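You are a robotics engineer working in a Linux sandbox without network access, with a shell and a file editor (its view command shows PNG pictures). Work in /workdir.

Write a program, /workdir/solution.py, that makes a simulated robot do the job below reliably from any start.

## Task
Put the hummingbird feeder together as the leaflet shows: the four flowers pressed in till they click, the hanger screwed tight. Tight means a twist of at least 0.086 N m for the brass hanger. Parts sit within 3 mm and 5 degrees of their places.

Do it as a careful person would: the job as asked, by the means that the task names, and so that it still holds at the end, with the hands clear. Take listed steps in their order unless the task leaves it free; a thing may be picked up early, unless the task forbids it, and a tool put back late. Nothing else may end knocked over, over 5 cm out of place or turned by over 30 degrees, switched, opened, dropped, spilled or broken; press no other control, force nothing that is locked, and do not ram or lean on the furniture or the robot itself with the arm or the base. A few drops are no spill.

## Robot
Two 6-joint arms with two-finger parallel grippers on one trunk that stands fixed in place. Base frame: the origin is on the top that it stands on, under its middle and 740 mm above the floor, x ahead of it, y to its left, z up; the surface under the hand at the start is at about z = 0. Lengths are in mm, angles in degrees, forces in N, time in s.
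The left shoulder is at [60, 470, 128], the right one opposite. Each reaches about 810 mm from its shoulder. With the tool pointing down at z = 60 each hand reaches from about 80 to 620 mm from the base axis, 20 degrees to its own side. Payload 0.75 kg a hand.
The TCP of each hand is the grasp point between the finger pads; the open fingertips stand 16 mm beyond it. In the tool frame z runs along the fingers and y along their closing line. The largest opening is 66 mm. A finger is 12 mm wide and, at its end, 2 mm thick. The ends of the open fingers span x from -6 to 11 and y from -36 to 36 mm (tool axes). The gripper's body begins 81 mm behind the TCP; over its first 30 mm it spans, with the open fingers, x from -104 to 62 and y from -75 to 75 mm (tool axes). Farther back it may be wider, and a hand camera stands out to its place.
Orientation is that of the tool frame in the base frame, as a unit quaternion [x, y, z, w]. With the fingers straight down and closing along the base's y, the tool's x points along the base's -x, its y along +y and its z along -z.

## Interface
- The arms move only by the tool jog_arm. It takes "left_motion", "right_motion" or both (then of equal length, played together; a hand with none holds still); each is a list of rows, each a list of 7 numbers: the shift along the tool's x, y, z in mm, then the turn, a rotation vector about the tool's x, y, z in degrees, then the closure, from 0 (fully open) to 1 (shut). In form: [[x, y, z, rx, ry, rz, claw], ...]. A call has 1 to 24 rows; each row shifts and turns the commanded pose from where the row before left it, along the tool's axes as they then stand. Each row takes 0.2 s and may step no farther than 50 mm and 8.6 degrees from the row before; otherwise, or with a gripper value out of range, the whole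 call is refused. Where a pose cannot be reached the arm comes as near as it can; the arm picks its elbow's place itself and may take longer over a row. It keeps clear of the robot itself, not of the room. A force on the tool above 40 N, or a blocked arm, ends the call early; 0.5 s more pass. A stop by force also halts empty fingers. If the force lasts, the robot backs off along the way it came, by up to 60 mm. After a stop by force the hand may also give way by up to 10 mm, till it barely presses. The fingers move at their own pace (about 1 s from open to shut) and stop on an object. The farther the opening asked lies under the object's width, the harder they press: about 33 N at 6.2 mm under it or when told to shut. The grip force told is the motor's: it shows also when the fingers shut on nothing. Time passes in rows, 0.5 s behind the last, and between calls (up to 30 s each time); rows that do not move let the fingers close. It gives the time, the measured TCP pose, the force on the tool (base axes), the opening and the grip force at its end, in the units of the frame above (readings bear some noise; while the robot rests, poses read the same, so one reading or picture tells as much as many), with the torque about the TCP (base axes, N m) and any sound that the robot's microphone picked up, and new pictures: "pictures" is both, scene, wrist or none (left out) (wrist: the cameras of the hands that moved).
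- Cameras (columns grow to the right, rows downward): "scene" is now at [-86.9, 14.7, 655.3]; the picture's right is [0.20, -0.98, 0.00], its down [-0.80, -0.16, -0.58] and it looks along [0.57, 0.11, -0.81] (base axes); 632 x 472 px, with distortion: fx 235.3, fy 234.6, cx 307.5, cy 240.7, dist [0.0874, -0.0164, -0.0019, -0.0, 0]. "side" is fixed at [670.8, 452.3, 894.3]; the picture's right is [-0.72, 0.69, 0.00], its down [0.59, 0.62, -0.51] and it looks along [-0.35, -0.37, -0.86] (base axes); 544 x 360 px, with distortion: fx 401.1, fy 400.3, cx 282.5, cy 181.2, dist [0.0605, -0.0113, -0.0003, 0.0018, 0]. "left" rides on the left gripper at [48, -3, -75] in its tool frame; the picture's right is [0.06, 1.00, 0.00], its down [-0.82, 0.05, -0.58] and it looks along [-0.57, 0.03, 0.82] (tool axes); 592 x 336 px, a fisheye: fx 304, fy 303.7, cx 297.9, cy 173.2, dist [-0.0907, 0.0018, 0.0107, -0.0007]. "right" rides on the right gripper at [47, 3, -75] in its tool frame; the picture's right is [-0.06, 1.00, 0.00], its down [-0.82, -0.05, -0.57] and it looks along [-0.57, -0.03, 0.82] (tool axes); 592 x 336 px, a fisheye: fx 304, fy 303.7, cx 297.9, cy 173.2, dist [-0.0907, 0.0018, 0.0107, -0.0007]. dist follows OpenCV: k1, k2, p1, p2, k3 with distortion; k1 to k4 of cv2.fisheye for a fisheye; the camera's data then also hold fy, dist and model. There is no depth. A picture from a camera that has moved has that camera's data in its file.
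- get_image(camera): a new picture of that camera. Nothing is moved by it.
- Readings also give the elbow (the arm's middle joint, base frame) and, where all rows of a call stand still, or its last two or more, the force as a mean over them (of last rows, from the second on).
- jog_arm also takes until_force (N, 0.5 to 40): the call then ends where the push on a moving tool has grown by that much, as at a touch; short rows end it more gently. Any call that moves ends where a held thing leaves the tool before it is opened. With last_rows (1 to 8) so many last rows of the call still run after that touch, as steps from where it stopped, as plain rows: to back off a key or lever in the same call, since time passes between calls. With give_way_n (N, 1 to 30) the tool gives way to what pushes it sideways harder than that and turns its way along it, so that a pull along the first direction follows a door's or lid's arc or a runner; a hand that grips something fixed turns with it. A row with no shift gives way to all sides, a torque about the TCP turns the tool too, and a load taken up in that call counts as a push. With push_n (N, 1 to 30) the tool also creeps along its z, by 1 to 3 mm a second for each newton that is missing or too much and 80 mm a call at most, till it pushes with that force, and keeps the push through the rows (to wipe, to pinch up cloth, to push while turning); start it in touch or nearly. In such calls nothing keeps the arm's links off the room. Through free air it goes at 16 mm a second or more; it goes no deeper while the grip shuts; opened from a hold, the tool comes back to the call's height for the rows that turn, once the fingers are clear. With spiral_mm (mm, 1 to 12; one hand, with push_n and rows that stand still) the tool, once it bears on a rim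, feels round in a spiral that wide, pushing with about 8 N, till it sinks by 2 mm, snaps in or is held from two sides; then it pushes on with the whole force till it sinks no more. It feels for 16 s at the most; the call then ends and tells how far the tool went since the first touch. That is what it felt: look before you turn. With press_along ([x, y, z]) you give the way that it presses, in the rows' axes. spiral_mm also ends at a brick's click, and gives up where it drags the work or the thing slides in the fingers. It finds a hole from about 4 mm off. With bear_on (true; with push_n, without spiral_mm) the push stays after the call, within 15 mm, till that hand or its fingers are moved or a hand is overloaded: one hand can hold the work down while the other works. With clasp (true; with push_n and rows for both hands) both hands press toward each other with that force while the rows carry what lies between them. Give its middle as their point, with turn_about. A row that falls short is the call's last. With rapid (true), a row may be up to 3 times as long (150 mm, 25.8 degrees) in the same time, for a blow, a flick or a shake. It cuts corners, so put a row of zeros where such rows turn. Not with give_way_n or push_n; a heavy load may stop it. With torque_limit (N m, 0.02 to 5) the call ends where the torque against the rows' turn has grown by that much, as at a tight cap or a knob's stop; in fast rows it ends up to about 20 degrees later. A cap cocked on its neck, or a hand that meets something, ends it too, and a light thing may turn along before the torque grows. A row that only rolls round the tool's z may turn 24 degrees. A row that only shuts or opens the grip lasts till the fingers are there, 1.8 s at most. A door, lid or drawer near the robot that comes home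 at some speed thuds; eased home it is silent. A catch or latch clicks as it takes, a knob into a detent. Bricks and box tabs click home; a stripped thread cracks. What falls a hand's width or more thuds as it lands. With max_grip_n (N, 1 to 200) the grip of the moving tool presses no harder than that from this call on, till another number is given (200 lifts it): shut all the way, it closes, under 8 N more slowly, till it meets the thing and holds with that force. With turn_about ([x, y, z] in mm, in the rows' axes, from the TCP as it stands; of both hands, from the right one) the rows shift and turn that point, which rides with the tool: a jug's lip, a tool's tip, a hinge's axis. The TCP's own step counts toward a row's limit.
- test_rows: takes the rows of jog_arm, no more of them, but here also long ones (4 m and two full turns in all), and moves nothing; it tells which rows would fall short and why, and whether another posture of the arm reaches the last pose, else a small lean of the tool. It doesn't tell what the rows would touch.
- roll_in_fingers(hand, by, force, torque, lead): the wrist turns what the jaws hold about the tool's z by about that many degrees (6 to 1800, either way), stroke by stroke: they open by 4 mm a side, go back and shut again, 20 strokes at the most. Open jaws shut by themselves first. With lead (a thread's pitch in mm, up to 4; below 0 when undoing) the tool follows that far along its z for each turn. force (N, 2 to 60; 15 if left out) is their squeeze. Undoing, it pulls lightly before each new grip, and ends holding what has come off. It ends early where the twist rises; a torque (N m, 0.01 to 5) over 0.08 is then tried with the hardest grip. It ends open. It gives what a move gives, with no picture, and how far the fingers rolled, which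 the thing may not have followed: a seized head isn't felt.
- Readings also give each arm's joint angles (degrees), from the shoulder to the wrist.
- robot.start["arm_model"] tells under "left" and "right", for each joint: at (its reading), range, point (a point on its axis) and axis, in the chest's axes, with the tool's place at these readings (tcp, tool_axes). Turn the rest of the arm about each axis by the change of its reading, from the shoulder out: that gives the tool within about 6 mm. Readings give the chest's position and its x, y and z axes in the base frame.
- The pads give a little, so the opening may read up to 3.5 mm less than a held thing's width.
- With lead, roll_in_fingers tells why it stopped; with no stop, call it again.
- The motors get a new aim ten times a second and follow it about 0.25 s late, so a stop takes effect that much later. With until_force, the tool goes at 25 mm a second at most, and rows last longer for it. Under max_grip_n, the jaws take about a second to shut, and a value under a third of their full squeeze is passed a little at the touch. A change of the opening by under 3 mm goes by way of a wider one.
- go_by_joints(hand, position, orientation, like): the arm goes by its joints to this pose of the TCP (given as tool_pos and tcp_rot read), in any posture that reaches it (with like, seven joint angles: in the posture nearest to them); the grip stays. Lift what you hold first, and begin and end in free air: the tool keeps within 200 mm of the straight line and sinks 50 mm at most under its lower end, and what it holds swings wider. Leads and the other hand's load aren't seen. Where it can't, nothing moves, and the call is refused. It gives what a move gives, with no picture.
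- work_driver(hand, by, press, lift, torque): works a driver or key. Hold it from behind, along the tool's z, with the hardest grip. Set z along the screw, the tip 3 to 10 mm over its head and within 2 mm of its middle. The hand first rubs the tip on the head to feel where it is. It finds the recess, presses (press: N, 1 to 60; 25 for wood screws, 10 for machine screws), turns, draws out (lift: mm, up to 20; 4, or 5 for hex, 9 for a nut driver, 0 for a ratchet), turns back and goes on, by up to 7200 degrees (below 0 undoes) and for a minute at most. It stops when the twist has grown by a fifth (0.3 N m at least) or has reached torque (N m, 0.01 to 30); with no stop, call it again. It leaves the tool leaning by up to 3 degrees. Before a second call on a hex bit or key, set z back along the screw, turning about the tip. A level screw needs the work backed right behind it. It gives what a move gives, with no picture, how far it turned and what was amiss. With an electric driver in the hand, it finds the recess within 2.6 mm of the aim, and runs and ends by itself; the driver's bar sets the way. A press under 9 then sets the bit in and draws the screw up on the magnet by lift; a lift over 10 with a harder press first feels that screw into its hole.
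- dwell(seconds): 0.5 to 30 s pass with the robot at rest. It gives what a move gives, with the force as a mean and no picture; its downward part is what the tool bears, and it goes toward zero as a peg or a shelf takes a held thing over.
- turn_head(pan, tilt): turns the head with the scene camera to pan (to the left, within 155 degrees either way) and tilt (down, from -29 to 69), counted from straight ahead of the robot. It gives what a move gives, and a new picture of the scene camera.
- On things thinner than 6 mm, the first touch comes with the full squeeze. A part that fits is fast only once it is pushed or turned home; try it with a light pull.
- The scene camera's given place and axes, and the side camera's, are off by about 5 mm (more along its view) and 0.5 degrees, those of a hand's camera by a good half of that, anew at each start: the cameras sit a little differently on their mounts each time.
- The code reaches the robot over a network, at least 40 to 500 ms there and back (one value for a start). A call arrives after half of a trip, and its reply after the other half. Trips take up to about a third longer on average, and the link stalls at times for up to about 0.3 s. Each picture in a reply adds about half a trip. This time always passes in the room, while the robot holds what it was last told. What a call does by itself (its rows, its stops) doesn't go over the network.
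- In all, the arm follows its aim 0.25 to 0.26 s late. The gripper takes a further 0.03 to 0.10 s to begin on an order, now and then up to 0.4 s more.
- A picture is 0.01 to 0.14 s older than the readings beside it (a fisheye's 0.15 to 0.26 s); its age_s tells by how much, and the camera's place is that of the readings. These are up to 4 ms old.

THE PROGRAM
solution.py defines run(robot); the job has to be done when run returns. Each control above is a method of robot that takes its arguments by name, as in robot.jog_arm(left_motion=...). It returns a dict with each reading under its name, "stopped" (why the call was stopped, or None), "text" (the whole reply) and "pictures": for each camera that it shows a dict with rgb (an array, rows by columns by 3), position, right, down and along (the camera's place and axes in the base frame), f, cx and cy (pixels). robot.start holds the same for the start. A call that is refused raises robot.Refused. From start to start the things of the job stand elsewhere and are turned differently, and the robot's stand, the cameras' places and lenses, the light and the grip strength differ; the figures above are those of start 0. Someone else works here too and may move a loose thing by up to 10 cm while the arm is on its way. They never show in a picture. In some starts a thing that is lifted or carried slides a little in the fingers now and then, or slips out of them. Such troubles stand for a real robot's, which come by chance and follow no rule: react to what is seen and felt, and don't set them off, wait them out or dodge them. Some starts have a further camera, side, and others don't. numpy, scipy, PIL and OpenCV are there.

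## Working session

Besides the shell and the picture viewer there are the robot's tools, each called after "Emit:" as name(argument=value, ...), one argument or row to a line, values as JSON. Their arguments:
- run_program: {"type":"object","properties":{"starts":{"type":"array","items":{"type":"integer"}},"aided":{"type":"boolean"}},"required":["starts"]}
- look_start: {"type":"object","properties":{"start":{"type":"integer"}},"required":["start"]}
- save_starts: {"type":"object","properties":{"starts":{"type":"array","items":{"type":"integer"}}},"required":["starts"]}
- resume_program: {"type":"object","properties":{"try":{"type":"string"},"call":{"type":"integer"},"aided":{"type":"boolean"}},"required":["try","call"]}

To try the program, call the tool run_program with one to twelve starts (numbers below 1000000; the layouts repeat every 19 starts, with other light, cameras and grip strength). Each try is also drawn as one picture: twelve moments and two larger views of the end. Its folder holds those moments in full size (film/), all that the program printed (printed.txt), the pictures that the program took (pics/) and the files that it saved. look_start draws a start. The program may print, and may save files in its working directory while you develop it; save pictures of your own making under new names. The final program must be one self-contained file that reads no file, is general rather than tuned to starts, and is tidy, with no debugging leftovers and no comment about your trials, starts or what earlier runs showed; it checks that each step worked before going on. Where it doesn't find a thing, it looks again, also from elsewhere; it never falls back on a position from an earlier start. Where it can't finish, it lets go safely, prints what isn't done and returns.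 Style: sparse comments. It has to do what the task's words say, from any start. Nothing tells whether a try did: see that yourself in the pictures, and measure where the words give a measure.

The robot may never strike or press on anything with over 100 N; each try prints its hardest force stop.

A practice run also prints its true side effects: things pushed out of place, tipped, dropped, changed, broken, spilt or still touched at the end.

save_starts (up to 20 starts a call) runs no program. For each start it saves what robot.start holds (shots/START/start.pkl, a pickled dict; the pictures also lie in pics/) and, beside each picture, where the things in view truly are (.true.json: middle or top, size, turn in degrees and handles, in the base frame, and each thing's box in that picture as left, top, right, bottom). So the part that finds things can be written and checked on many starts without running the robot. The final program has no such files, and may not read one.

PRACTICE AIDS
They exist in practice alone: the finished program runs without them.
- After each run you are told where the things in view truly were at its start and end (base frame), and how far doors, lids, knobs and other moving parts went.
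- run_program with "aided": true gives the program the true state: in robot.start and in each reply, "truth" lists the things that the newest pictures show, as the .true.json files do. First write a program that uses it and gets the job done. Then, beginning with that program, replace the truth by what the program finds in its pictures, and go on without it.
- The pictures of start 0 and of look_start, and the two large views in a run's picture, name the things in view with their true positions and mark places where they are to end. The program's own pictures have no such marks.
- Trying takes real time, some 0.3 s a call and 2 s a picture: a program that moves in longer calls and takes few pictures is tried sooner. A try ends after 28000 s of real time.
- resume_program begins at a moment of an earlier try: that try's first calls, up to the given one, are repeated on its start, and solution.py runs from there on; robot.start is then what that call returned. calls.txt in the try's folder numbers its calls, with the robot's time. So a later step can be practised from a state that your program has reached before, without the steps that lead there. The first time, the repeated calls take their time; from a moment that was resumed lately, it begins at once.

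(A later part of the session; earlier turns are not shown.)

View /workdir/v/s.png

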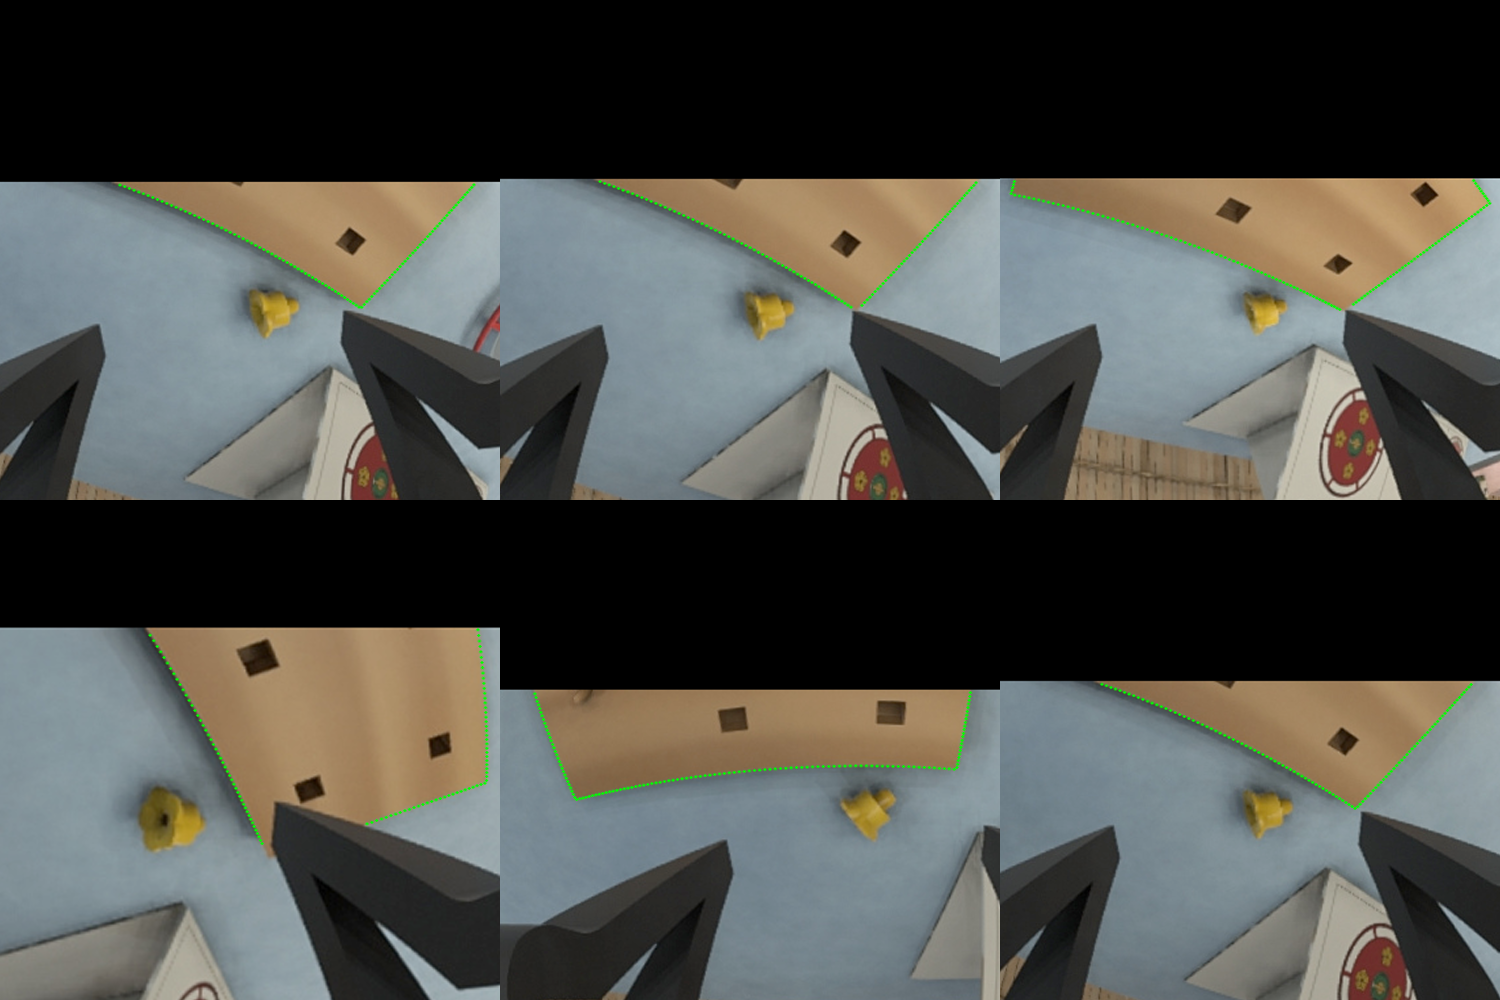

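```bash
cd /workdir && ls && wc -l src/*.py && cat src/e_room.py
```

```text
__pycache__
an1.py
build.sh
dev.py
e1.py
e2.py
exp
kin.py
lg.py
mk.sh
mock.py
mont.py
obs.pkl
old
pics
plot.py
runs
shots
show.py
shp.py
sk.sh
solution.py
src
start0
sub.py
summ.py
t1.py
t10.py
t11.py
t12.py
t13.py
t14.py
t15.py
t16.py
t17.py
t18.py
t19.py
t2.py
t20.py
t21.py
t22.py
t23.py
t24.py
t25.py
t26.py
t27.py
t28.py
t29.py
t3.py
t30.py
t31.py
t32.py
t33.py
t34.py
t35.py
t36.py
t37.py
t38.py
t39.py
t4.py
t40.py
t41.py
t42.py
t43.py
t44.py
t45.py
t46.py
t47.py
t48.py
t49.py
t5.py
t6.py
t7.py
t8.py
t9.py
v
  149 src/a_geom.py
  294 src/b_vision.py
  162 src/c_parts.py
  315 src/d_arm.py
  345 src/e_room.py
  109 src/f_plan.py
  448 src/g_job.py
 1822 total


# ---------------------------------------------------------------- the table

CELL = 3.0
LEANING = 0.45   # the leaflet leans back by more than this
VIEWPOINTS = ((10, 0), (35, 0), (25, 40), (25, -40))   # lean and yaw of a hand that looks for a part
XS, YS = np.arange(-30, 1000, CELL), np.arange(-780, 780, CELL)


def from_above(view, image, z):
    return view.sample(image, view.project(lattice(XS, YS, z)).reshape(len(XS), len(YS), 2))


def square(size):
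    return np.ones((int(size / CELL),) * 2, np.uint8)


def pressure(gaps, margin):
    return (excess(margin, gaps) ** 2).sum(axis=-1)


class Room:
    """What stands where, and how the hands can move among it."""

    def __init__(self, arms):
        self.arms = arms
        self.loose, self.feeder = [], []
        self.board = self.table = self.tall = None
        # The trunk and the arms' feet, as (x, y, radius, top).
        self.fixtures = [(0, 0, 45, 900)]
        self.fixtures += [(*arm.chain.shoulder[:2], *size) for arm in arms for size in ((105, 30), (65, 175))]

    @property
    def things(self):
        return self.feeder + self.loose

    @property
    def base(self):
        """What the next part goes on."""
        return self.feeder[:2][-1]

    def partner(self, arm):
        return self.arms[1 - self.arms.index(arm)]

    def place(self, thing, pose):
        """Notes a thing's new pose; the parts of the feeder move as one."""
        change = pose * thing.pose.inv()
        for part in self.feeder if thing in self.feeder else []:
            part.pose = change * part.pose
        thing.pose = pose

    def fitted(self, kind):
        return [part for part in self.feeder if part.kind is kind]

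    def seats(self, kind):
        points = self.feeder[1].pose(PORTS) if kind is FLOWER else [self.feeder[0].pose.p]
        return [Pose(point * LEVEL + kind.seat * UP) for point in points
                if all(norm((point - part.pose.p) * LEVEL) > 20 for part in self.fitted(kind))]

    def started(self, thing):
        """True for a flower in a port or the hanger on the rod, which have yet to be made fast."""
        kind, pose = thing.kind, thing.pose
        return (kind in (FLOWER, HANGER) and len(self.feeder) > 1 and pose.tilt < 15 and pose.p[2] < kind.mouth - 2
                and any(norm((pose.p - seat.p) * [1, 1, 0.5]) < 7 for seat in self.seats(kind)))

    def supports(self, point, doubt):
        outside = self.from_board(point[None])[0] - 4
        heights = [0] * bool(outside > -doubt) + [BOARD_TOP] * bool(outside < doubt)
        if len(self.feeder) > 1 and norm((point - self.feeder[0].pose.p) * LEVEL) < 80 + doubt:
            heights += [FLOWER.mouth] + [kind.seat + 2 for kind in STEPS[1:] if self.seats(kind)][:1]
        return heights

    def chart(self, view):
        """Finds the table top, and takes wide stretches that are not plain table (the leaflet, the wall) as tall."""
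        shades = np.log(cv2.GaussianBlur(view.rgb, (0, 0), 1) + 0.1 * view.light)
        slope = np.hypot(*np.gradient(shades, axis=(0, 1))).max(axis=2)
        usual = np.median(view.sample(slope, view.project(lattice(range(120, 480, 10), range(-300, 300, 10), 0))))
        labels = ndimage.label(cv2.morphologyEx(np.uint8(slope < max(3 * usual, 0.015)), cv2.MORPH_OPEN, disc(7)))[0]
        plain = np.uint8(labels == 1 + np.argmax(np.bincount(labels.ravel())[1:])) * np.uint8(255)
        outline = cv2.convexHull(cv2.findNonZero(from_above(view, plain, 0)))
        self.table = cv2.fillConvexPoly(np.zeros((len(XS), len(YS)), np.uint8), outline, 1)
        other = from_above(view, ~plain & ~view.hidden, 0) > 127
        for thing in self.things:
            other &= np.hypot(XS[:, None] - thing.pose.p[0], YS - thing.pose.p[1]) > thing.kind.radius
        tall = cv2.erode(cv2.morphologyEx(np.uint8(other), cv2.MORPH_OPEN, square(270)), disc(5))
        tall[XS < 400] = 0
        self.tall = np.minimum(cv2.distanceTransform(1 - tall, cv2.DIST_L2, 5) * CELL, 500)

    def find_board(self, view):
        wood = np.uint8(from_above(view, view.mask('wood'), BOARD_TOP) > 127) & self.table & (self.tall > 0)
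        wood = cv2.morphologyEx(cv2.morphologyEx(wood, cv2.MORPH_CLOSE, disc(7)), cv2.MORPH_OPEN, disc(17))
        outlines = cv2.findContours(wood, cv2.RETR_EXTERNAL, cv2.CHAIN_APPROX_SIMPLE)[0]
        for outline in sorted(outlines, key=cv2.contourArea):
            corners = np.array([XS[0], YS[0]]) + CELL * cv2.boxPoints(cv2.minAreaRect(outline))[:, ::-1]
            sides = np.array(sorted(np.diff(corners[:3], axis=0), key=norm, reverse=True))
            if abs(norm(sides) - 2 * BOARD_HALF).max() < 45:
                self.board = upright([*corners.mean(axis=0), 0], heading(sides[0]))
                self.refit_board(view)

    def refit_board(self, view):
        options = dict(slack=(8, 8, 0.3), tilt=0.2, spin=2)
        fits = fit(view, BOARD, self.board, **options), search(view, BOARD, [self.board], 20, **options)
        found = max(fits, key=Fit.merit)
        if found.good(0.5, 60):
            self.board = upright(found.pose.p * LEVEL, found.pose.yaw)

    def from_tall(self, points):
        if self.tall is None:
            return np.full(points.shape[:-1], 500.0)
        cells = (points[..., 1::-1] - [YS[0], XS[0]]) / CELL
        return View.sample(self.tall, cells.reshape(-1, *cells.shape[-2:]), outside=500).reshape(points.shape[:-1])

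    def from_board(self, points):
        if self.board is None:
            return np.full(points.shape[:-1], 500.0)
        outside = abs(self.board.inv()(points)[..., :2]) - BOARD_HALF
        return norm(excess(outside)) + np.minimum(outside.max(axis=-1), 0)

    def leads(self, view, kind):
        """Points toward which the view shows a patch like that kind's, the clearest first."""
        inner, outer = kind.footprint
        ticks = np.arange(-int(outer / CELL) - 8, int(outer / CELL) + 9) * CELL
        r = np.hypot(ticks, ticks[:, None])
        core, guard = (r >= inner) & (r <= outer), (r > outer + 10) & (r < outer + 22)
        colour = from_above(view, view.mask(kind.shape.colour) & ~view.hidden, kind.marks[0])
        score = cv2.filter2D(np.float32(colour) / 255, -1, core / core.sum() - guard / guard.sum())
        score *= self.table & (self.tall > 0) & (XS[:, None] < 700)
        points = []
        while score.max() > 0.15 and len(points) < 9:
            i, j = np.unravel_index(np.argmax(score), score.shape)
            points.append(np.array([XS[i], YS[j], kind.marks[0]]))
            score[np.hypot(XS[:, None] - XS[i], YS - YS[j]) < outer + 12] = 0
        return points

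    def isolate(self, view, thing):
        """The view without whatever might be taken for that thing or might hide it."""
        others = [(other.kind.shape, other.pose) for other in self.things if other not in [thing] + self.feeder[:2]]
        return view.without([(shape, pose) for shape, pose in others if thing.shape.colour in ('red', shape.colour)])

    def unexplained(self, view, kinds, margin):
        """The view without the known things of those kinds' colour; the basin and the cover may lie on each other."""
        colour = kinds[0].shape.colour
        pieces = [(shape, thing.pose) for thing in self.things for shape in (thing.kind.shape, thing.kind.shape.inset)]
        alike = [(shape, pose) for shape, pose in pieces if shape and shape.colour == colour != 'red']
        return view.without(alike, margin)

    def gaps(self, poses, outline, ignore=None):
        """For each pose of this outline of balls: its gap to the table, then to each thing in the room."""
        points, radii = np.float32(poses(outline[:, :3])), outline[:, 3]
        x, y, z = np.moveaxis(points, -1, 0)

        def gap(level, top):
            return (np.maximum(level, z - top) - radii).min(axis=-1)

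        def to_post(cx, cy, radius, top):
            return gap(np.hypot(x - cx, y - cy) - radius, top)

        gaps = [gap(-np.inf, 0), gap(self.from_tall(points - LEANING * z[..., None] * EX) - 8, 290),
                gap(self.from_board(points), BOARD_TOP)] + [to_post(*fixture) for fixture in self.fixtures]
        for thing in self.things:
            if thing is not ignore and not (ignore in self.feeder and thing in self.feeder):
                discs = [(r, *thing.pose(height * UP)) for r, height in thing.kind.outline]
                slant = norm(thing.pose.axis[:2])
                gaps.append(np.min([to_post(cx, cy, r, cz + r * slant) for r, cx, cy, cz in discs], axis=0))
        return np.stack(gaps, axis=-1)

    def touches(self, pose, outline):
        return self.gaps(pose, outline)[2:].min() < 0

    def on_feeder(self, thing):
        return norm((thing.pose(thing.shape.points) - self.feeder[0].pose.p) * LEVEL).min() < BASIN.radius

    def gap_to_partner(self, arm, poses, outline):
        other = self.partner(arm)
        hand, (_, _, joints) = other.balls(), other.chain.frames(other.q + other.bias)
        body = np.vstack([np.c_[other.pose(hand[:, :3]), hand[:, 3]], balls(rod(joints[2], joints[3], 8), 45)])
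        if other.held:
            body = np.vstack([body - [0, 0, sinking, 0] for sinking in (0, 20, 40)])
        distance, nearest = cKDTree(body[:, :3]).query(poses(outline[:, :3]))
        return (distance - body[nearest, 3] - outline[:, 3]).min(axis=-1)[..., None]

    def travel(self, arm, goal):
        """Goes up, across and down; no higher than needed, so that what slips does not fall far."""
        chain, outline = arm.chain, arm.balls()
        start, end = arm.q + arm.bias, chain.joints(goal)
        if not chain.allows(end - arm.bias, 1.5):
            raise Setback(f'the {arm.side} arm cannot reach')
        ends = chain.pose(np.array([start, end]))
        all_known = len(self.things) == 1 + sum(kind.count for kind in STEPS)
        floor = 25 if arm.held and all_known else 115
        routes = []
        for height in range(0, 331, 22):
            raised = chain.within_reach(ends.shifted(excess(height, ends.p[:, 2:]) * UP))
            tops = chain.joints(raised, np.array([start[5], end[5]]))
            way = np.linspace(*tops, 16), np.linspace(start, tops[0], 4), np.linspace(end, tops[1], 4)
            poses = chain.pose(np.vstack(way))
            gaps = np.c_[self.gaps(poses, outline, arm.held), self.gap_to_partner(arm, poses, outline)]
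            across, legs, given = gaps[:16].min(axis=0), gaps[16:].min(axis=0), gaps[[16, 20]].min(axis=0)
            cost = (height + pressure(across[:1], floor) + pressure(across[1:], 28)
                    + 10 * pressure(legs, np.minimum(given, 15)))
            clear = np.minimum(across, legs + 3) > np.minimum(given - 2, 0)
            if clear.all() and chain.allows(tops - arm.bias, 1.5).all():
                routes.append((cost, [top for top, q in zip(tops, (start, end)) if abs(top - q).max() > 0.1] + [end]))
        if not routes:
            raise Setback(f'no clear way for the {arm.side} arm')
        arm.follow(np.array(min(routes, key=lambda route: route[0])[1]))

    def face(self, arm, point, distance, lean, yaw=0):
        """Brings the hand's camera to look at the point, as nearly from that side as there is room."""
        yaws, leans, farther = combinations(np.arange(-90, 91, 15), np.arange(-30, 56, 5), [0, 35, 70])
        R = hand_turn(heading(point - arm.chain.shoulder) + yaws, leans)
        hands = Pose(point - apply(R, arm.mount.p + np.outer(distance + farther, SIGHT)), R)
        gaps = np.c_[self.gaps(hands, arm.balls(), arm.held), self.gap_to_partner(arm, hands, arm.balls())]
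        sight = balls(arm.mount.p + np.outer(np.linspace(0, distance - 35, 12), SIGHT), 0)
        cost = (arm.chain.strain(hands) + ((leans - lean) / 8) ** 2 + ((yaws - yaw) / 25) ** 2 + (farther / 30) ** 2
                + pressure(gaps[:, :1], 110) / 50 + pressure(gaps[:, 1:], 40) / 50
                + pressure(self.gap_to_partner(arm, hands, sight), 20) / 20)
        cost[(gaps.min(axis=1) < 8) | (gaps[:, -1] < 25)] = np.inf
        if np.isinf(cost.min()):
            raise Setback(f'the {arm.side} hand has no room to look')
        self.travel(arm, hands[np.argmin(cost)])

    def park(self, *arms):
        """The hand that is farther from the feeder leaves first."""
        for arm in sorted(arms, key=lambda arm: -sum(norm(arm.pose.p - part.pose.p) for part in self.feeder)):
            if abs(arm.q + arm.bias - arm.chain.joints(arm.home)).max() > 8:
                self.travel(arm, arm.home)
            if not arm.in_step:
                arm.go_home_by_joints()
            if not arm.grip:
                arm.opening = OPENING


class Finder:
    """Keeps the room up to date: the head camera gives leads, and a hand's camera follows them up."""

    def __init__(self, robot, room):
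        self.robot, self.room = robot, room
        self.calibration = Calibration(room.arms)
        self.hints, self.viewpoint = [], VIEWPOINTS[0]
        self.basin_seen = self.fallen = False

    def missing(self, kinds):
        if BASIN in kinds:
            return [] if self.basin_seen else [BASIN]
        return [kind for kind in kinds if sum(thing.kind is kind for thing in self.room.things) < kind.count]

    def forget(self, thing):
        if thing in self.room.feeder:
            self.basin_seen, self.room.feeder[0].place = False, None
        elif thing in self.room.loose:
            self.room.loose.remove(thing)
        self.hints.append((thing.kind, thing.pose(thing.shape.middle)))

    def survey(self, needed, groups=([BASIN], [COVER], [CUP], [FLOWER, HANGER])):
        room = self.room
        room.park(*room.arms)
        view = View(self.robot.turn_head(pan=0, tilt=55)['pictures']['scene']).without_robot()
        room.chart(view)
        if room.board is None:
            room.find_board(view)
        for thing in room.feeder[:1] + room.loose:
            held = any(arm.held is thing for arm in room.arms)
            if not (held or room.started(thing) or self.still_there(view, thing)):
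                self.forget(thing)
        hints, self.hints = self.hints, []
        for kinds in groups:
            for point in self.places_to_look(view, kinds, [point for kind, point in hints if kind in kinds], needed):
                if not self.missing(kinds):
                    break
                self.inspect(point, kinds)
            if not room.feeder:
                raise Setback('the basin is not to be seen')

    def still_there(self, view, thing):
        marks = view.project(thing.pose(np.outer(thing.kind.marks, UP)))
        return any(norm(view.project(point) - marks).min() < 8 for point in self.room.leads(view, thing.kind))

    def places_to_look(self, view, kinds, hints, needed):
        room = self.room
        for point in room.leads(room.unexplained(view, kinds, 5), kinds[-1]):
            if room.unexplained(view, kinds, 6).shows(view.project([point]))[0]:
                yield point
        yield from hints
        if room.board is not None and HANGER in kinds:
            yield from room.board([[-55, 0, 30], [55, 0, 30]])
        for point in sorted(lattice(range(150, 601, 150), range(-450, 451, 150), 15), key=lambda p: norm(p - 300 * EX)):
            if BASIN not in kinds and (needed not in kinds or any(thing.kind is needed for thing in room.loose)):
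                break
            if room.from_tall(point[None])[0] > 0 and room.gaps(Pose(point), balls(20 * UP, 0))[3:8].min() > 20:
                yield point

    def inspect(self, point, kinds):
        room = self.room
        arm = min(room.arms, key=lambda arm: norm(point - arm.chain.shoulder) + 1000 * bool(arm.held))
        lean, yaw = self.viewpoint
        room.face(arm, point, *((290, 30) if BASIN in kinds else (240, lean)), yaw)
        view = arm.look()
        if room.from_board(point[None])[0] < 80:
            room.refit_board(view)
        while self.missing(kinds):
            rest = room.unexplained(view, kinds, 3)
            spots = [spot for spot in room.leads(rest, self.missing(kinds)[-1])
                     if angle(spot - view.pose.p, point - view.pose.p) < 26]
            sightings = (recognise(rest, self.missing(kinds), spot, room, self.fallen) for spot in spots[:4])
            kind, found = next(filter(None, sightings), (None, None))
            if kind is None:
                break
            if kind is not BASIN:
                room.loose.append(Thing(kind, found.pose))
            elif not room.feeder:
                room.feeder.append(Thing(kind, upright(found.pose.p * LEVEL, found.pose.yaw)))
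            self.basin_seen |= kind is BASIN
            self.register(room.feeder[0] if kind is BASIN else room.loose[-1], [(arm, view, found)])

    def register(self, thing, sights):
        """Takes a thing's pose from (arm, view, fit) triples; True if they also served to calibrate the arms."""
        for _, _, found in sights:
            spin = (found.pose.inv() * thing.pose).yaw
            found.pose = found.pose * upright([0, 0, 0], spin - wrap(spin, thing.kind.period))
        pose = sights[0][2].pose
        on_table = thing.kind is BASIN or thing.kind is COVER and pose.p[2] < 8 and pose.tilt < 4
        used = on_table and self.calibration.add(thing, sights)
        if on_table:
            pose = self.calibration.pose(thing.place) if used else upright(pose.p * LEVEL, pose.yaw)
        self.room.place(thing, pose)
        return used

    def calibrate(self):
        """Each hand looks at its own fingers, then both look at the basin together from several sides."""
        room = self.room
        room.park(*room.arms)
        for arm in room.arms:
            arm.find_fingers()
        room.feeder, self.basin_seen, self.calibration = [], False, Calibration(room.arms)
        self.survey(None, [[BASIN]])
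        basin = room.feeder[0]
        for yaw, lean in ((0, 30), (-35, 35), (35, 25)):
            for arm in room.arms:
                room.face(arm, basin.pose(20 * UP), 290, lean, yaw)
            views = [(arm, arm.look()) for arm in room.arms]
            sights = [(arm, view, turned_right(view, BASIN, locate(view, basin, 120, tilt=8))) for arm, view in views]
            if not all(found.good(0.6, 100) for _, _, found in sights) or not self.register(basin, sights):
                raise Setback('the views of the basin do not agree')
```

```bash
cd /workdir && cat src/f_plan.py
```

```text
# ---------------------------------------------------------------- planning

REGRASP = 16


def hand_on(grip, pose, R):
    """The hand, turned by R, that has the part at this pose in that grip."""
    return Pose(pose(grip.height * UP) - R @ np.array(grip.pinch, float), R)


def stance(pose):
    return 0 if pose.tilt < 10 else 180 if pose.tilt > 170 else pose.tilt


class Planner:
    """Chooses the arm, the hold and, where no hold suits both ends, a place on the table to regrasp at."""

    def __init__(self, room):
        self.room = room
        self.daring = 0
        self.random = np.random.default_rng(0)

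    def opening(self, grip):
        return grip.opening - (grip.opening - grip.width) * self.daring / 35

    def ways(self, thing, pose, placing=False, back=60):
        """By arm and hold: the cost of the easiest hand that has the thing at this pose, and that hand."""
        kind, tilt = thing.kind, stance(pose)
        if tilt % 180:
            yaws, tilts = heading(pose.axis) + np.array([180, 0]), np.array([tilt, -tilt])
        else:
            yaws, tilts = pose.yaw + np.arange(0, 360, 15), np.full(24, tilt)
        leans = wrap(np.array([[lean] for _, lean in kind.holds]) + tilts)
        R = hand_turn(yaws, leans)
        hands = Pose([hand_on(grip, pose, turns).p for (grip, _), turns in zip(kind.holds, R)], R)
        chains = [arm.chain for arm in self.room.arms]
        costs = np.array([(chain.strain(hands) + chain.strain(hands.backed(back))) / 2 for chain in chains])
        costs += np.where(abs(leans) < 60, (leans / 14) ** 2, np.inf) + self.daring * self.random.random(costs.shape)
        for grip in kind.grips:
            rows = np.array([[other is grip] for other, _ in kind.holds])
            if grip.yaw is not None and not placing and (grip is RING or not tilt):
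                costs[:, rows & (abs(wrap(yaws - heading(pose.R[:, 1]) + 90 - grip.yaw, 180)) > 14)] = np.inf
            rows = rows & np.isfinite(costs).any(axis=0)
            if rows.any():
                gaps = self.room.gaps(hands[rows], hand_balls(self.opening(grip), grip.width), thing)
                costs[:, rows] += np.where((gaps[:, 0] > -1.5) & (gaps[:, 1:].min(axis=1) > -self.daring / 3),
                                           12 * np.exp(-excess(gaps[:, 1:]) / 5).sum(axis=1) + grip.cost, np.inf)
        return costs.min(axis=2), hands[np.arange(len(leans)), costs.argmin(axis=2)]

    def can_take(self, thing):
        return np.isfinite(self.ways(thing, thing.pose)[0].min())

    def free_spots(self, thing):
        """A few well spread places with room for the thing and a leaning hand."""
        spots = lattice(range(190, 480, 20), range(-340, 341, 20), 0)
        gaps = self.room.gaps(Pose(spots), balls(-100 * UP, thing.kind.radius), thing)[:, 1:].min(axis=1)
        score = np.where(gaps > 25, np.minimum(gaps, 110) - 0.1 * norm(spots - thing.pose.p), -np.inf)
        for _ in range(5):
            if np.isfinite(score.max()):
                spot = spots[np.argmax(score)]
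                score[norm(spots - spot) < 130] = -np.inf
                yield spot

    def stages(self, thing):
        """Poses to let go of it in, each with the costs of putting it there and of taking it up again."""
        kind = thing.kind
        for spot in self.free_spots(thing):
            for tilt in kind.tilts[:2]:
                for yaw in range(0, 360, 30) if tilt else [0]:
                    again = self.ways(thing, kind.resting(spot, tilt, yaw), placing=True)[0]
                    # A part that rests on its side also settles there when let go a little beyond level.
                    for release in (tilt, 100) if 0 < tilt < 90 else [tilt]:
                        pose = kind.resting(spot, release, yaw)
                        yield (pose, *self.ways(thing, pose, placing=True), again + 20 * (kind is FLOWER and not tilt))

    def plan(self, thing, seats, start, regrasp=False):
        """Given the costs at the start: the arm, the hold, the next pose, its hand, and whether that is a seat."""
        kind = thing.kind
        too_steep = np.where([abs(lean) > kind.max_lean for _, lean in kind.holds], np.inf, 0)
        targets = []
        for seat in seats:
            costs, hands = self.ways(thing, seat, placing=True, back=kind.mouth - kind.seat + 35)
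            targets.append((seat, costs + too_steep, hands))
        onward = np.array([costs for _, costs, _ in targets])
        if regrasp or (start + onward).min() > REGRASP:
            stages = list(self.stages(thing))
            targets += [stage[:3] for stage in stages]
            direct = onward
            put, take = (np.reshape([stage[k] for stage in stages], (-1, *start.shape)) for k in (1, 3))
            for _ in range(3):
                rest = REGRASP + (take + onward.min(axis=0)).min(axis=(1, 2), initial=np.inf)
                onward = np.concatenate([direct, put + rest[:, None, None]])
            onward[:len(seats)] += 1000 * regrasp
        total = start + onward
        if np.isinf(total.min()):
            raise Setback(f'no way to handle the {kind.name}')
        target, arm, hold = np.unravel_index(np.argmin(total), total.shape)
        return arm, hold, targets[target][0], targets[target][2][arm, hold], target < len(seats)

    def basin_spot(self, basin):
        """The free place for the basin that both arms reach best, and how far it and the present one fall short."""
        spots = np.vstack([lattice(range(140, 480, 10), range(-250, 251, 10), 0), basin.pose.p * LEVEL])
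        gaps = self.room.gaps(Pose(spots), balls(-200 * UP, BASIN.radius), basin)[:, 1:].min(axis=1)
        left, right = (norm((spots - arm.chain.shoulder) * LEVEL) for arm in self.room.arms)
        lack = excess(right, 505) + 0.7 * excess(left, 525) + 2 * excess(215, norm(spots)) + 100 * (gaps < -5)
        best = np.argmin(np.where(gaps > 12, lack + 0.3 * excess(35, gaps) + 0.05 * (left + right), np.inf))
        return spots[best], lack[best], lack[-1]
```

```bash
cd /workdir && cat src/g_job.py
```

```text
# ---------------------------------------------------------------- the job

HOVER, DIP = 5.0, 6.5
TIGHT = 0.16


def reconcile(thing, base, sights, tilt):
    """The poses of a part and of the feeder's base from (view's number, view, part, fit), less each view's error."""
    centre = thing.pose.p
    spread = ([4] * 3 + [np.radians(tilt)] * 3 + [30, 30, 0.2, 0.002, 0.002, 1]
              + [0.01, 0.01, 1.5, 0.007, 0.007, 0.001] + [2.1, 2.1, 1.5, 0.007, 0.007, 0.01])
    H, g = np.diag(1 / np.square(spread)), np.zeros(24)
    for k, view, part, found in sights:
        middle = Pose(part.shape.middle)
        guess = part.pose * middle
        J = np.zeros((6, 24))
        for first in (0 if part is thing else 6, 12 + 6 * k):
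            J[:, first:first + 6] = np.eye(6)
            J[:3, first + 3:first + 6] = np.cross(np.eye(3), guess.p - centre).T
        weighted = J.T @ np.linalg.inv(found.spread(view))
        H += weighted @ J
        g += weighted @ guess.error_to(found.pose * middle)
    steps = np.linalg.solve(H, g).reshape(4, 6)
    return [Pose(centre + step[:3], exp(step[3:])) * part.pose.shifted(-centre)
            for part, step in zip((thing, base), steps)]


def squeezed(grip, in_hand):
    """How a part lies in the hand once the pads have centred it."""
    R = swing(in_hand.axis, in_hand.axis * [1, 0, 1]) @ in_hand.R
    if grip is RING:
        R = swing(R[:, 1], EY * np.sign(R[1, 1])) @ R
    return Pose(in_hand(grip.height * UP) * [1, 0, 1] - grip.height * R[:, 2], R)


class Job:
    def __init__(self, robot):
        self.robot = robot
        self.arms = []
        self.arms += [Arm(robot, side, self.arms) for side in ('left', 'right')]
        self.room = Room(self.arms)
        self.finder, self.planner = Finder(robot, self.room), Planner(self.room)
        self.calibrated = False
        self.setbacks = self.misses = self.doubts = 0
        self.twists = []

    def remaining(self):
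        return [kind for kind in STEPS for _ in range(kind.count - len(self.room.fitted(kind)))]

    def spare_clicks(self):
        """Flowers that have clicked and not popped out again, less those counted as fitted."""
        return sum(arm.clicks for arm in self.arms) - len(self.room.fitted(FLOWER))

    def run(self):
        rounds = 0
        while self.remaining() and self.setbacks < 12 and rounds < 70:
            rounds += 1
            self.planner.daring = min(3 * self.setbacks, 15)
            self.finder.viewpoint = VIEWPOINTS[max(self.setbacks - 1, 0) % len(VIEWPOINTS)]
            if self.attempt(self.advance, self.remaining()[0]):
                self.doubt_flowers()
            else:
                self.setbacks += 1
                self.finder.fallen = True
                for arm in self.arms:
                    self.attempt(self.recover, arm)
        for arm in self.arms:
            if arm.held and not self.attempt(self.put_aside, arm):
                self.attempt(self.lower_and_let_go, arm)
            self.attempt(self.room.park, arm)
        undone = [kind.name for kind in self.remaining()] + ["a flower's click"] * -self.spare_clicks()
        print('Not done: ' + ', '.join(undone) if undone else 'The feeder is put together.')

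    def doubt_flowers(self):
        """While a click is lacking, the flowers count as loose in turn, the latest first, and are pushed again."""
        flowers = self.room.fitted(FLOWER)
        if self.spare_clicks() >= 0:
            self.doubts = 0
        elif self.doubts < 2 * len(flowers):
            print('A click is lacking.')
            flower = flowers[0 if self.doubts else -1]
            self.room.feeder.remove(flower)
            self.room.loose.append(flower)
            self.doubts += 1

    def attempt(self, action, *arguments):
        try:
            action(*arguments)
            return True
        except (Setback, self.robot.Refused, ValueError, cv2.error) as setback:
            print('Setback:', setback)
            return False

    def advance(self, kind):
        """Looks round, then moves one thing: a part toward its seat, or the basin to where both arms reach it."""
        room, planner = self.room, self.planner
        if not self.calibrated:
            self.finder.calibrate()
            self.calibrated = True
        self.finder.survey(kind)
        arm = next((arm for arm in self.arms if arm.held), None)
        thing = arm.held if arm else self.choose(kind)
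        seats = [Pose(planner.basin_spot(thing)[0])] if thing.kind is BASIN else room.seats(thing.kind)
        if not arm:
            costs, hands = planner.ways(thing, thing.pose)
            if room.started(thing):
                return self.make_fast(thing, costs, hands)
            k, hold = planner.plan(thing, seats, costs)[:2]
            arm = self.arms[k]
            self.reach_for(arm, thing, thing.kind.holds[hold][0], hands[k, hold])
            self.close_on(arm, thing)
            arm.held, self.misses = thing, 0
            self.lift(arm)
        self.check_hold(arm, arm.look())
        target, hand, final = planner.plan(thing, seats, self.present_hold(arm), regrasp=self.misses > 1)[2:]
        if final and thing.kind is not BASIN:
            self.mount(arm, target, hand)
        else:
            self.set_down(arm, target, hand)

    def choose(self, kind):
        room, basin = self.room, self.room.feeder[0]
        between_arms = np.mean([arm.home.p for arm in self.arms], axis=0) - 80 * EX
        parts = sorted((thing for thing in room.loose if thing.kind is kind),
                       key=lambda thing: norm(thing.pose.p - between_arms))
        for part in parts:
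            if room.started(part) or room.on_feeder(part) and self.planner.can_take(part):
                return part
        _, lack, present_lack = self.planner.basin_spot(basin)
        pressing = lack < 10 or kind is CUP or self.setbacks > 1
        if kind is not HANGER and present_lack > lack + (12 if pressing else 40) and self.planner.can_take(basin):
            return basin
        within_reach = list(filter(self.planner.can_take, parts))
        if not within_reach:
            for part in parts:
                self.finder.forget(part)
            raise Setback(f'no {kind.name} is ' + ('within reach' if parts else 'to be seen'))
        return within_reach[self.setbacks // 3 % len(within_reach)]

    # Taking and leaving

    def reach_for(self, arm, thing, grip, hand):
        self.room.park(self.room.partner(arm))
        arm.opening = self.planner.opening(grip)
        self.room.travel(arm, hand.backed(60))
        arm.grip = grip
        for back in (22, 0):
            hand = self.retarget(arm, thing, hand)
            arm.line(hand.backed(back))
        if grip is not FINGERTIPS:
            arm.settle(self.retarget(arm, thing, hand, may_hide=True), 1.3)

    def retarget(self, arm, thing, hand, may_hide=False):
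        """Looks at the thing again, and gives the hand's pose for where it is now. Up close the fingers may hide it."""
        if thing.kind is HANGER and self.room.started(thing):
            self.follow_feeder(arm, thing)
            return hand_on(RING, thing.pose, hand.R)
        view, z = self.room.isolate(arm.look(), thing), thing.pose.p[2]
        heights = self.room.supports(thing.pose.p, 15) if thing.kind is HANGER and not stance(thing.pose) else []
        propped = z > 19 or min(abs(thing.pose.tilt - tilt) for tilt in thing.kind.tilts) > 6
        fits = [locate(view, thing, 25, (height - z) * UP, slack=(15, 15, 6), tilt=5 if propped else 1.5, yaw=8)
                for height in [height for height in heights if abs(height - z) < 20] or [z]]
        found = max(fits, key=lambda found: found.share)
        if not (found.good(0.5) or found.good(0.4, 100)) or norm((found.pose.p - thing.pose.p) * LEVEL) > 22:
            if may_hide:
                return hand
            self.finder.forget(thing)
            raise Setback(f'the {thing.kind.name} is not where it was')
        pose, line = turned_right(view, thing.kind, found).pose, None
        self.room.place(thing, upright(pose.p, pose.yaw) if thing.kind is BASIN else pose)
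        if stance(pose) % 180:
            line = heading(pose.axis) + 90
        elif arm.grip.yaw is not None:
            line = heading(pose.R[:, 1]) + arm.grip.yaw
        spin = 0 if line is None else wrap(line - heading(hand.R[:, 1]), 180)
        return hand_on(arm.grip, pose, turn(UP, spin) @ hand.R)

    def close_on(self, arm, thing):
        arm.open(0)
        arm.in_hand = squeezed(arm.grip, arm.pose.inv() * thing.pose)
        if abs(arm.width - arm.grip.width + 0.5) > 3.5:
            self.finder.forget(thing)
            raise Setback(f'the {thing.kind.name} is not properly gripped')

    def lift(self, arm):
        part = arm.pose * arm.in_hand
        on_rod = norm((part.p - self.room.feeder[0].pose.p) * LEVEL) < 10 and arm.held.kind is not BASIN
        arm.line(arm.pose.shifted(max(20, on_rod * (arm.held.kind.mouth + 10 - part.p[2])) * UP))

    def check_hold(self, arm, view):
        """Sees how the thing lies in the fingers; it may have slid or swung."""
        thing = arm.held
        if not arm.holding:
            raise Setback(f'the {thing.kind.name} has left the fingers')
        view, shape = self.room.isolate(view, thing), thing.kind.shape
        found = fit(view, shape, arm.pose * arm.in_hand, tilt=10, spin=FIXED if arm.grip is RING else 10)
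        if not found.good(0.75) and arm.grip is not RING:
            pinch = Pose(arm.grip.pinch)
            guesses = [arm.pose * pinch * Pose(slide * UP, turn(EY, pivot)) * pinch.inv() * arm.in_hand
                       for slide, pivot in zip(*combinations([0, 7], [0, -15, 15, -35, 35, -60, 60]))]
            found = max(found, search(view, shape, guesses, 8, keep=6, tilt=10, spin=10), key=Fit.merit)
        if found.good(0.5, 15):
            arm.in_hand = arm.pose.inv() * found.pose
        self.room.place(thing, arm.pose * arm.in_hand)
        return found

    def present_hold(self, arm):
        """Costs by arm and hold that leave only the one nearest to how the thing is held."""
        axis, holds = arm.in_hand.axis, arm.held.kind.holds
        lean = np.degrees(np.arctan2(-axis[0], -axis[2]))
        off = [abs(wrap(lean - other)) + 1000 * (grip is not arm.grip) for grip, other in holds]
        costs = np.full((2, len(holds)), np.inf)
        costs[self.arms.index(arm), np.argmin(off)] = 0
        return costs

    def carrying_to(self, arm, target, hand):
        """The pose near that hand which has the held thing at the target's point and along its axis."""
        part = hand * arm.in_hand
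        part = Pose(target.p, swing(part.axis, target.axis) @ part.R)
        if arm.held.kind is COVER:
            # The leaflet has the ports in line with the basin's spokes.
            part = Pose(part.p, turn(UP, wrap(self.room.feeder[0].pose.yaw - part.yaw, 30)) @ part.R)
        return part * arm.in_hand.inv()

    def set_down(self, arm, target, hand):
        thing = arm.held
        self.room.travel(arm, self.carrying_to(arm, target.shifted(20 * UP), hand))
        self.check_hold(arm, arm.look())
        arm.line(self.carrying_to(arm, target.shifted(6 * UP), arm.pose), 7)
        arm.line(self.carrying_to(arm, target.shifted(-2 * UP), arm.pose), 3, learn=False)
        rest = arm.pose * arm.in_hand
        self.room.place(thing, Pose(rest.p * LEVEL + target.p * UP, swing(rest.axis, target.axis) @ rest.R))
        self.let_go(arm)
        self.finder.forget(thing)

    def let_go(self, arm):
        arm.held = None
        if arm.opening == 0:
            arm.press(2)
        arm.open(max(arm.grip.opening, min(arm.width + 10, OPENING) * (arm.opening == 0)))
        arm.grip = None
        arm.line(arm.chain.within_reach(arm.pose.backed(45)), 8)

    def recover(self, arm):
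        """Brings the hand into free air after a setback, still holding what it carries."""
        thing = arm.held
        if thing:
            self.room.place(thing, arm.pose * arm.in_hand)
            if not self.room.started(thing):
                if arm.holding:
                    return self.lift(arm)
                self.room.place(thing, upright(thing.pose.p * LEVEL, thing.pose.yaw))
                self.finder.forget(thing)
        if arm.grip:
            self.let_go(arm)

    def put_aside(self, arm):
        kind = arm.held.kind
        spots = [kind.resting(spot, tilt, yaw) for spot in self.planner.free_spots(arm.held)
                 for tilt in kind.tilts[:2] for yaw in range(0, 360 if tilt else 1, 45)]
        spots = spots or [kind.resting(arm.pose.p * LEVEL, 0, 0)]
        self.set_down(arm, *self.planner.plan(arm.held, spots, self.present_hold(arm))[2:4])

    def lower_and_let_go(self, arm):
        drop = self.room.gaps(arm.pose, arm.balls(), arm.held).min()
        arm.line(arm.pose.shifted(-excess(drop) * UP), learn=False)
        self.let_go(arm)

    # Putting together

    def watch(self, point, *arms):
        """Brings these hands' cameras to look on from the side."""
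        for arm in arms:
            self.room.face(arm, point, 250, 30, self.finder.viewpoint[1])

    def measure(self, arm, thing):
        """Both hands' cameras tell where the thing is against the feeder."""
        room, base = self.room, self.room.base
        views = [arm.look(), room.partner(arm).look()]
        own = arm.held and self.check_hold(arm, views[0])
        tilt = FIXED if thing.kind is HANGER else 10
        sights = []
        for k, whole in enumerate(views):
            view, shift = room.isolate(whole, base), np.zeros(3)
            found = locate(view, base, 25, slack=6, tilt=1.5, spin=10)
            if found.good(0.5, 80):
                sights.append((k, view, base, found))
                shift = found.pose.p - base.pose.p
            for flower in (part for part in room.feeder if part.kind is FLOWER):
                view = room.isolate(whole, flower)
                found = fit(view, flower.shape, flower.pose.shifted(shift), slack=4, tilt=1.5, spin=5)
                if found.good(0.75, 30):
                    sights.append((k, view, flower, found))
            view = room.isolate(whole, thing)
            found = own if own and not k else locate(view, thing, 8, shift, slack=6, tilt=tilt, spin=10)
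            if found.good(0.4, 15):
                sights.append((k, view, thing, found))
        for subject in (base, thing):
            if not any(sight[2] is subject for sight in sights):
                if subject is not arm.held:
                    self.finder.forget(subject)
                raise Setback(f'the {subject.kind.name} is not to be seen')
        thing.pose, pose = reconcile(thing, base, sights, 5 * tilt)
        room.place(base, upright(pose.p * LEVEL + base.kind.seat * UP, pose.yaw))
        arm.in_hand = arm.pose.inv() * thing.pose

    def mount(self, arm, seat, hand):
        thing, base = arm.held, self.room.base
        kind, on_base = thing.kind, base.pose.inv() * seat
        depth = kind.mouth - kind.seat
        self.room.travel(arm, self.carrying_to(arm, seat.shifted((depth + 18) * UP), hand))
        self.watch(seat.p * LEVEL + (0.6 * kind.mouth + 10) * UP, self.room.partner(arm))
        self.misses += 1
        self.enter(arm, on_base.shifted(depth * UP))
        if kind is HANGER:
            return self.screw(arm, thing)
        seat = base.pose * on_base
        arm.line(self.carrying_to(arm, seat.shifted(-UP), arm.pose), 5, learn=False)
        thing.pose = Pose(seat.p, (arm.pose * arm.in_hand).R)
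        self.press_home(arm, thing)
        self.accept(arm, thing)

    def press_home(self, arm, thing):
        if thing.kind is not FLOWER:
            arm.press(7)
        for force in (9, 12, 15, 18):
            if thing.kind is FLOWER and self.spare_clicks() < 1:
                arm.press(force)
        self.let_go(arm)

    def enter(self, arm, mouth):
        """Lines the held part up over the mouth and dips it; after a miss it lifts and tries a little aside."""
        thing, base = arm.held, self.room.base
        for attempt in range(9):
            aside = turn(UP, 137.5 * attempt) @ EX * (0.4 + 0.15 * attempt) * (attempt > 1)
            self.line_up(arm, mouth.shifted(aside))
            before = arm.q
            part = arm.pose(arm.in_hand.p)
            arm.dip(part, part[2] - (base.pose * mouth).p[2] + DIP)
            self.measure(arm, thing)
            off = thing.pose.p - (base.pose * mouth).p
            if off[2] < -1.7 and norm(off[:2]) < 6:
                return
            arm.follow(np.array([np.r_[arm.q[0], before[1] - 0.1, arm.q[2:]]]) + arm.bias, learn=False)
        raise Setback(f'the {thing.kind.name} does not go in')

    def line_up(self, arm, mouth):
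        """Brings the held part a little above the mouth, onto the arc along which it will dip."""
        thing = arm.held
        for _ in range(6):
            self.measure(arm, thing)
            target, sinking = self.room.base.pose * mouth, arm.dip_per_degree(thing.pose.p)
            rise, height = sinking / sinking[2], thing.pose.p[2] - target.p[2]
            goal = self.carrying_to(arm, target.shifted(HOVER * rise), arm.pose)
            shift = target.p + height * rise - thing.pose.p
            if norm(shift) > 6 or abs(height - HOVER) > 4 or np.degrees(norm(arm.pose.error_to(goal)[3:])) > 2.2:
                if self.room.gaps(goal, hand_balls(arm.width), thing).min() < 0:
                    raise Setback(f'no room to line up the {thing.kind.name}')
                arm.line(goal, 6)
            elif norm(shift) > 0.7:
                arm.nudge(thing.pose.p, shift)
            if norm(shift) < 1.5 and abs(height - HOVER) < 4:
                return

    def accept(self, arm, thing):
        """Counts the part as fitted once it is seen in its place. For a flower the click tells more than the eye."""
        room = self.room
        self.measure(arm, thing)
        off = min((thing.pose.p - seat.p for seat in room.seats(thing.kind)), key=norm)
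        within = (2.5, 2.5, 5) if thing.kind is not FLOWER else (4, 7, 10) if self.spare_clicks() < 1 else 20
        if np.greater([norm(off[:2]), abs(off[2]), thing.pose.tilt], within).any():
            raise Setback(f'the {thing.kind.name} does not sit right')
        thing.pose = upright(thing.pose.p - off, thing.pose.yaw)
        if thing.kind is COVER:
            thing.shape = COVER_ON_BASIN
        room.loose.remove(thing)
        room.feeder.append(thing)
        self.setbacks = 0
        print(f'The {thing.kind.name} is in, seen {norm(off):.1f} mm from its place.')

    def make_fast(self, thing, costs, hands):
        """Goes on with a part that is in the feeder: screws the hanger, or pushes a flower with the fingertips."""
        hold = thing.kind.holds.index((thing.kind.grips[0], 0))
        k = np.argmin(costs[:, hold])
        if np.isinf(costs[k, hold]):
            raise Setback(f'the {thing.kind.name} is out of reach')
        arm, grip = self.arms[k], RING if thing.kind is HANGER else FINGERTIPS
        self.reach_for(arm, thing, grip, hand_on(grip, thing.pose, hands.R[k, hold]))
        if thing.kind is HANGER:
            self.close_on(arm, thing)
            return self.screw(arm, thing)
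        self.press_home(arm, thing)
        self.watch(thing.pose.p, self.room.partner(arm))
        self.accept(arm, thing)

    def screw(self, arm, hanger):
        """Half turns with regrips, pressing down so that the feeder does not turn along."""
        self.room.park(self.room.partner(arm))
        arm.held = None
        for _ in range(14):
            if self.stroke(arm, hanger):
                break
            arm.press(2)
            arm.open(50)
            arm.send([arm.aim - [0, 0, 0, 0, 0, 180]])
            self.follow_feeder(arm, hanger)
            arm.settle(hand_on(RING, hanger.pose, hand_turn(heading(arm.pose.R[:, 1]) - 90)), 1.3)
            self.close_on(arm, hanger)
        else:
            raise Setback('the hanger does not get tight')
        self.let_go(arm)
        self.follow_feeder(arm, hanger)
        self.watch(hanger.pose.p, arm, self.room.partner(arm))
        self.accept(arm, hanger)

    def follow_feeder(self, arm, hanger):
        """The feeder may slide while the hanger is turned; the hanger stays on its axis."""
        base = self.room.base
        found = locate(self.room.isolate(arm.look(), base), base, 25, slack=(8, 8, 2), tilt=1, spin=FIXED)
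        if found.good(0.5, 80):
            self.room.place(base, upright([*found.pose.p[:2], base.pose.p[2]], base.pose.yaw))
            hanger.pose = upright([*found.pose.p[:2], hanger.pose.p[2]], hanger.pose.yaw)

    def stroke(self, arm, hanger):
        """Turns the hanger about its own axis to the wrist's end; True once the twist shows that it is tight."""
        start, roll, done = arm.pose, arm.q[5], 0
        centre = Pose((start * arm.in_hand).p)
        while roll + done < 149:
            free = min(np.median(self.twists + [0.08] * 3), 0.14)
            seating = np.mean(self.twists[-2:] or 0) > free + 0.06
            step = min(6 if seating else 30, 150 - roll - done)
            angles = np.linspace(done, done + step, int(step / 7.6) + 2)[bool(done):]
            path = arm.chain.joints(centre * Pose(R=turn(UP, -angles)) * centre.inv() * start, roll + angles)
            arm.send([arm.pushing_aim(q, 16 if seating else 12) for q in path - arm.bias], wait=1)
            done, pose = done + step, arm.pose * arm.in_hand
            hanger.pose = upright([*pose.p[:2], np.clip(pose.p[2], HANGER.seat, HANGER.seat + 4)], pose.yaw)
            if not arm.holding:
                raise Setback('the hanger has left the fingers')
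            self.twists.append(arm.twist)
            if len(self.twists) > 3 and np.mean(self.twists[-3:]) > free + TIGHT:
                return True
        return False


def run(robot):
    Job(robot).run()
```

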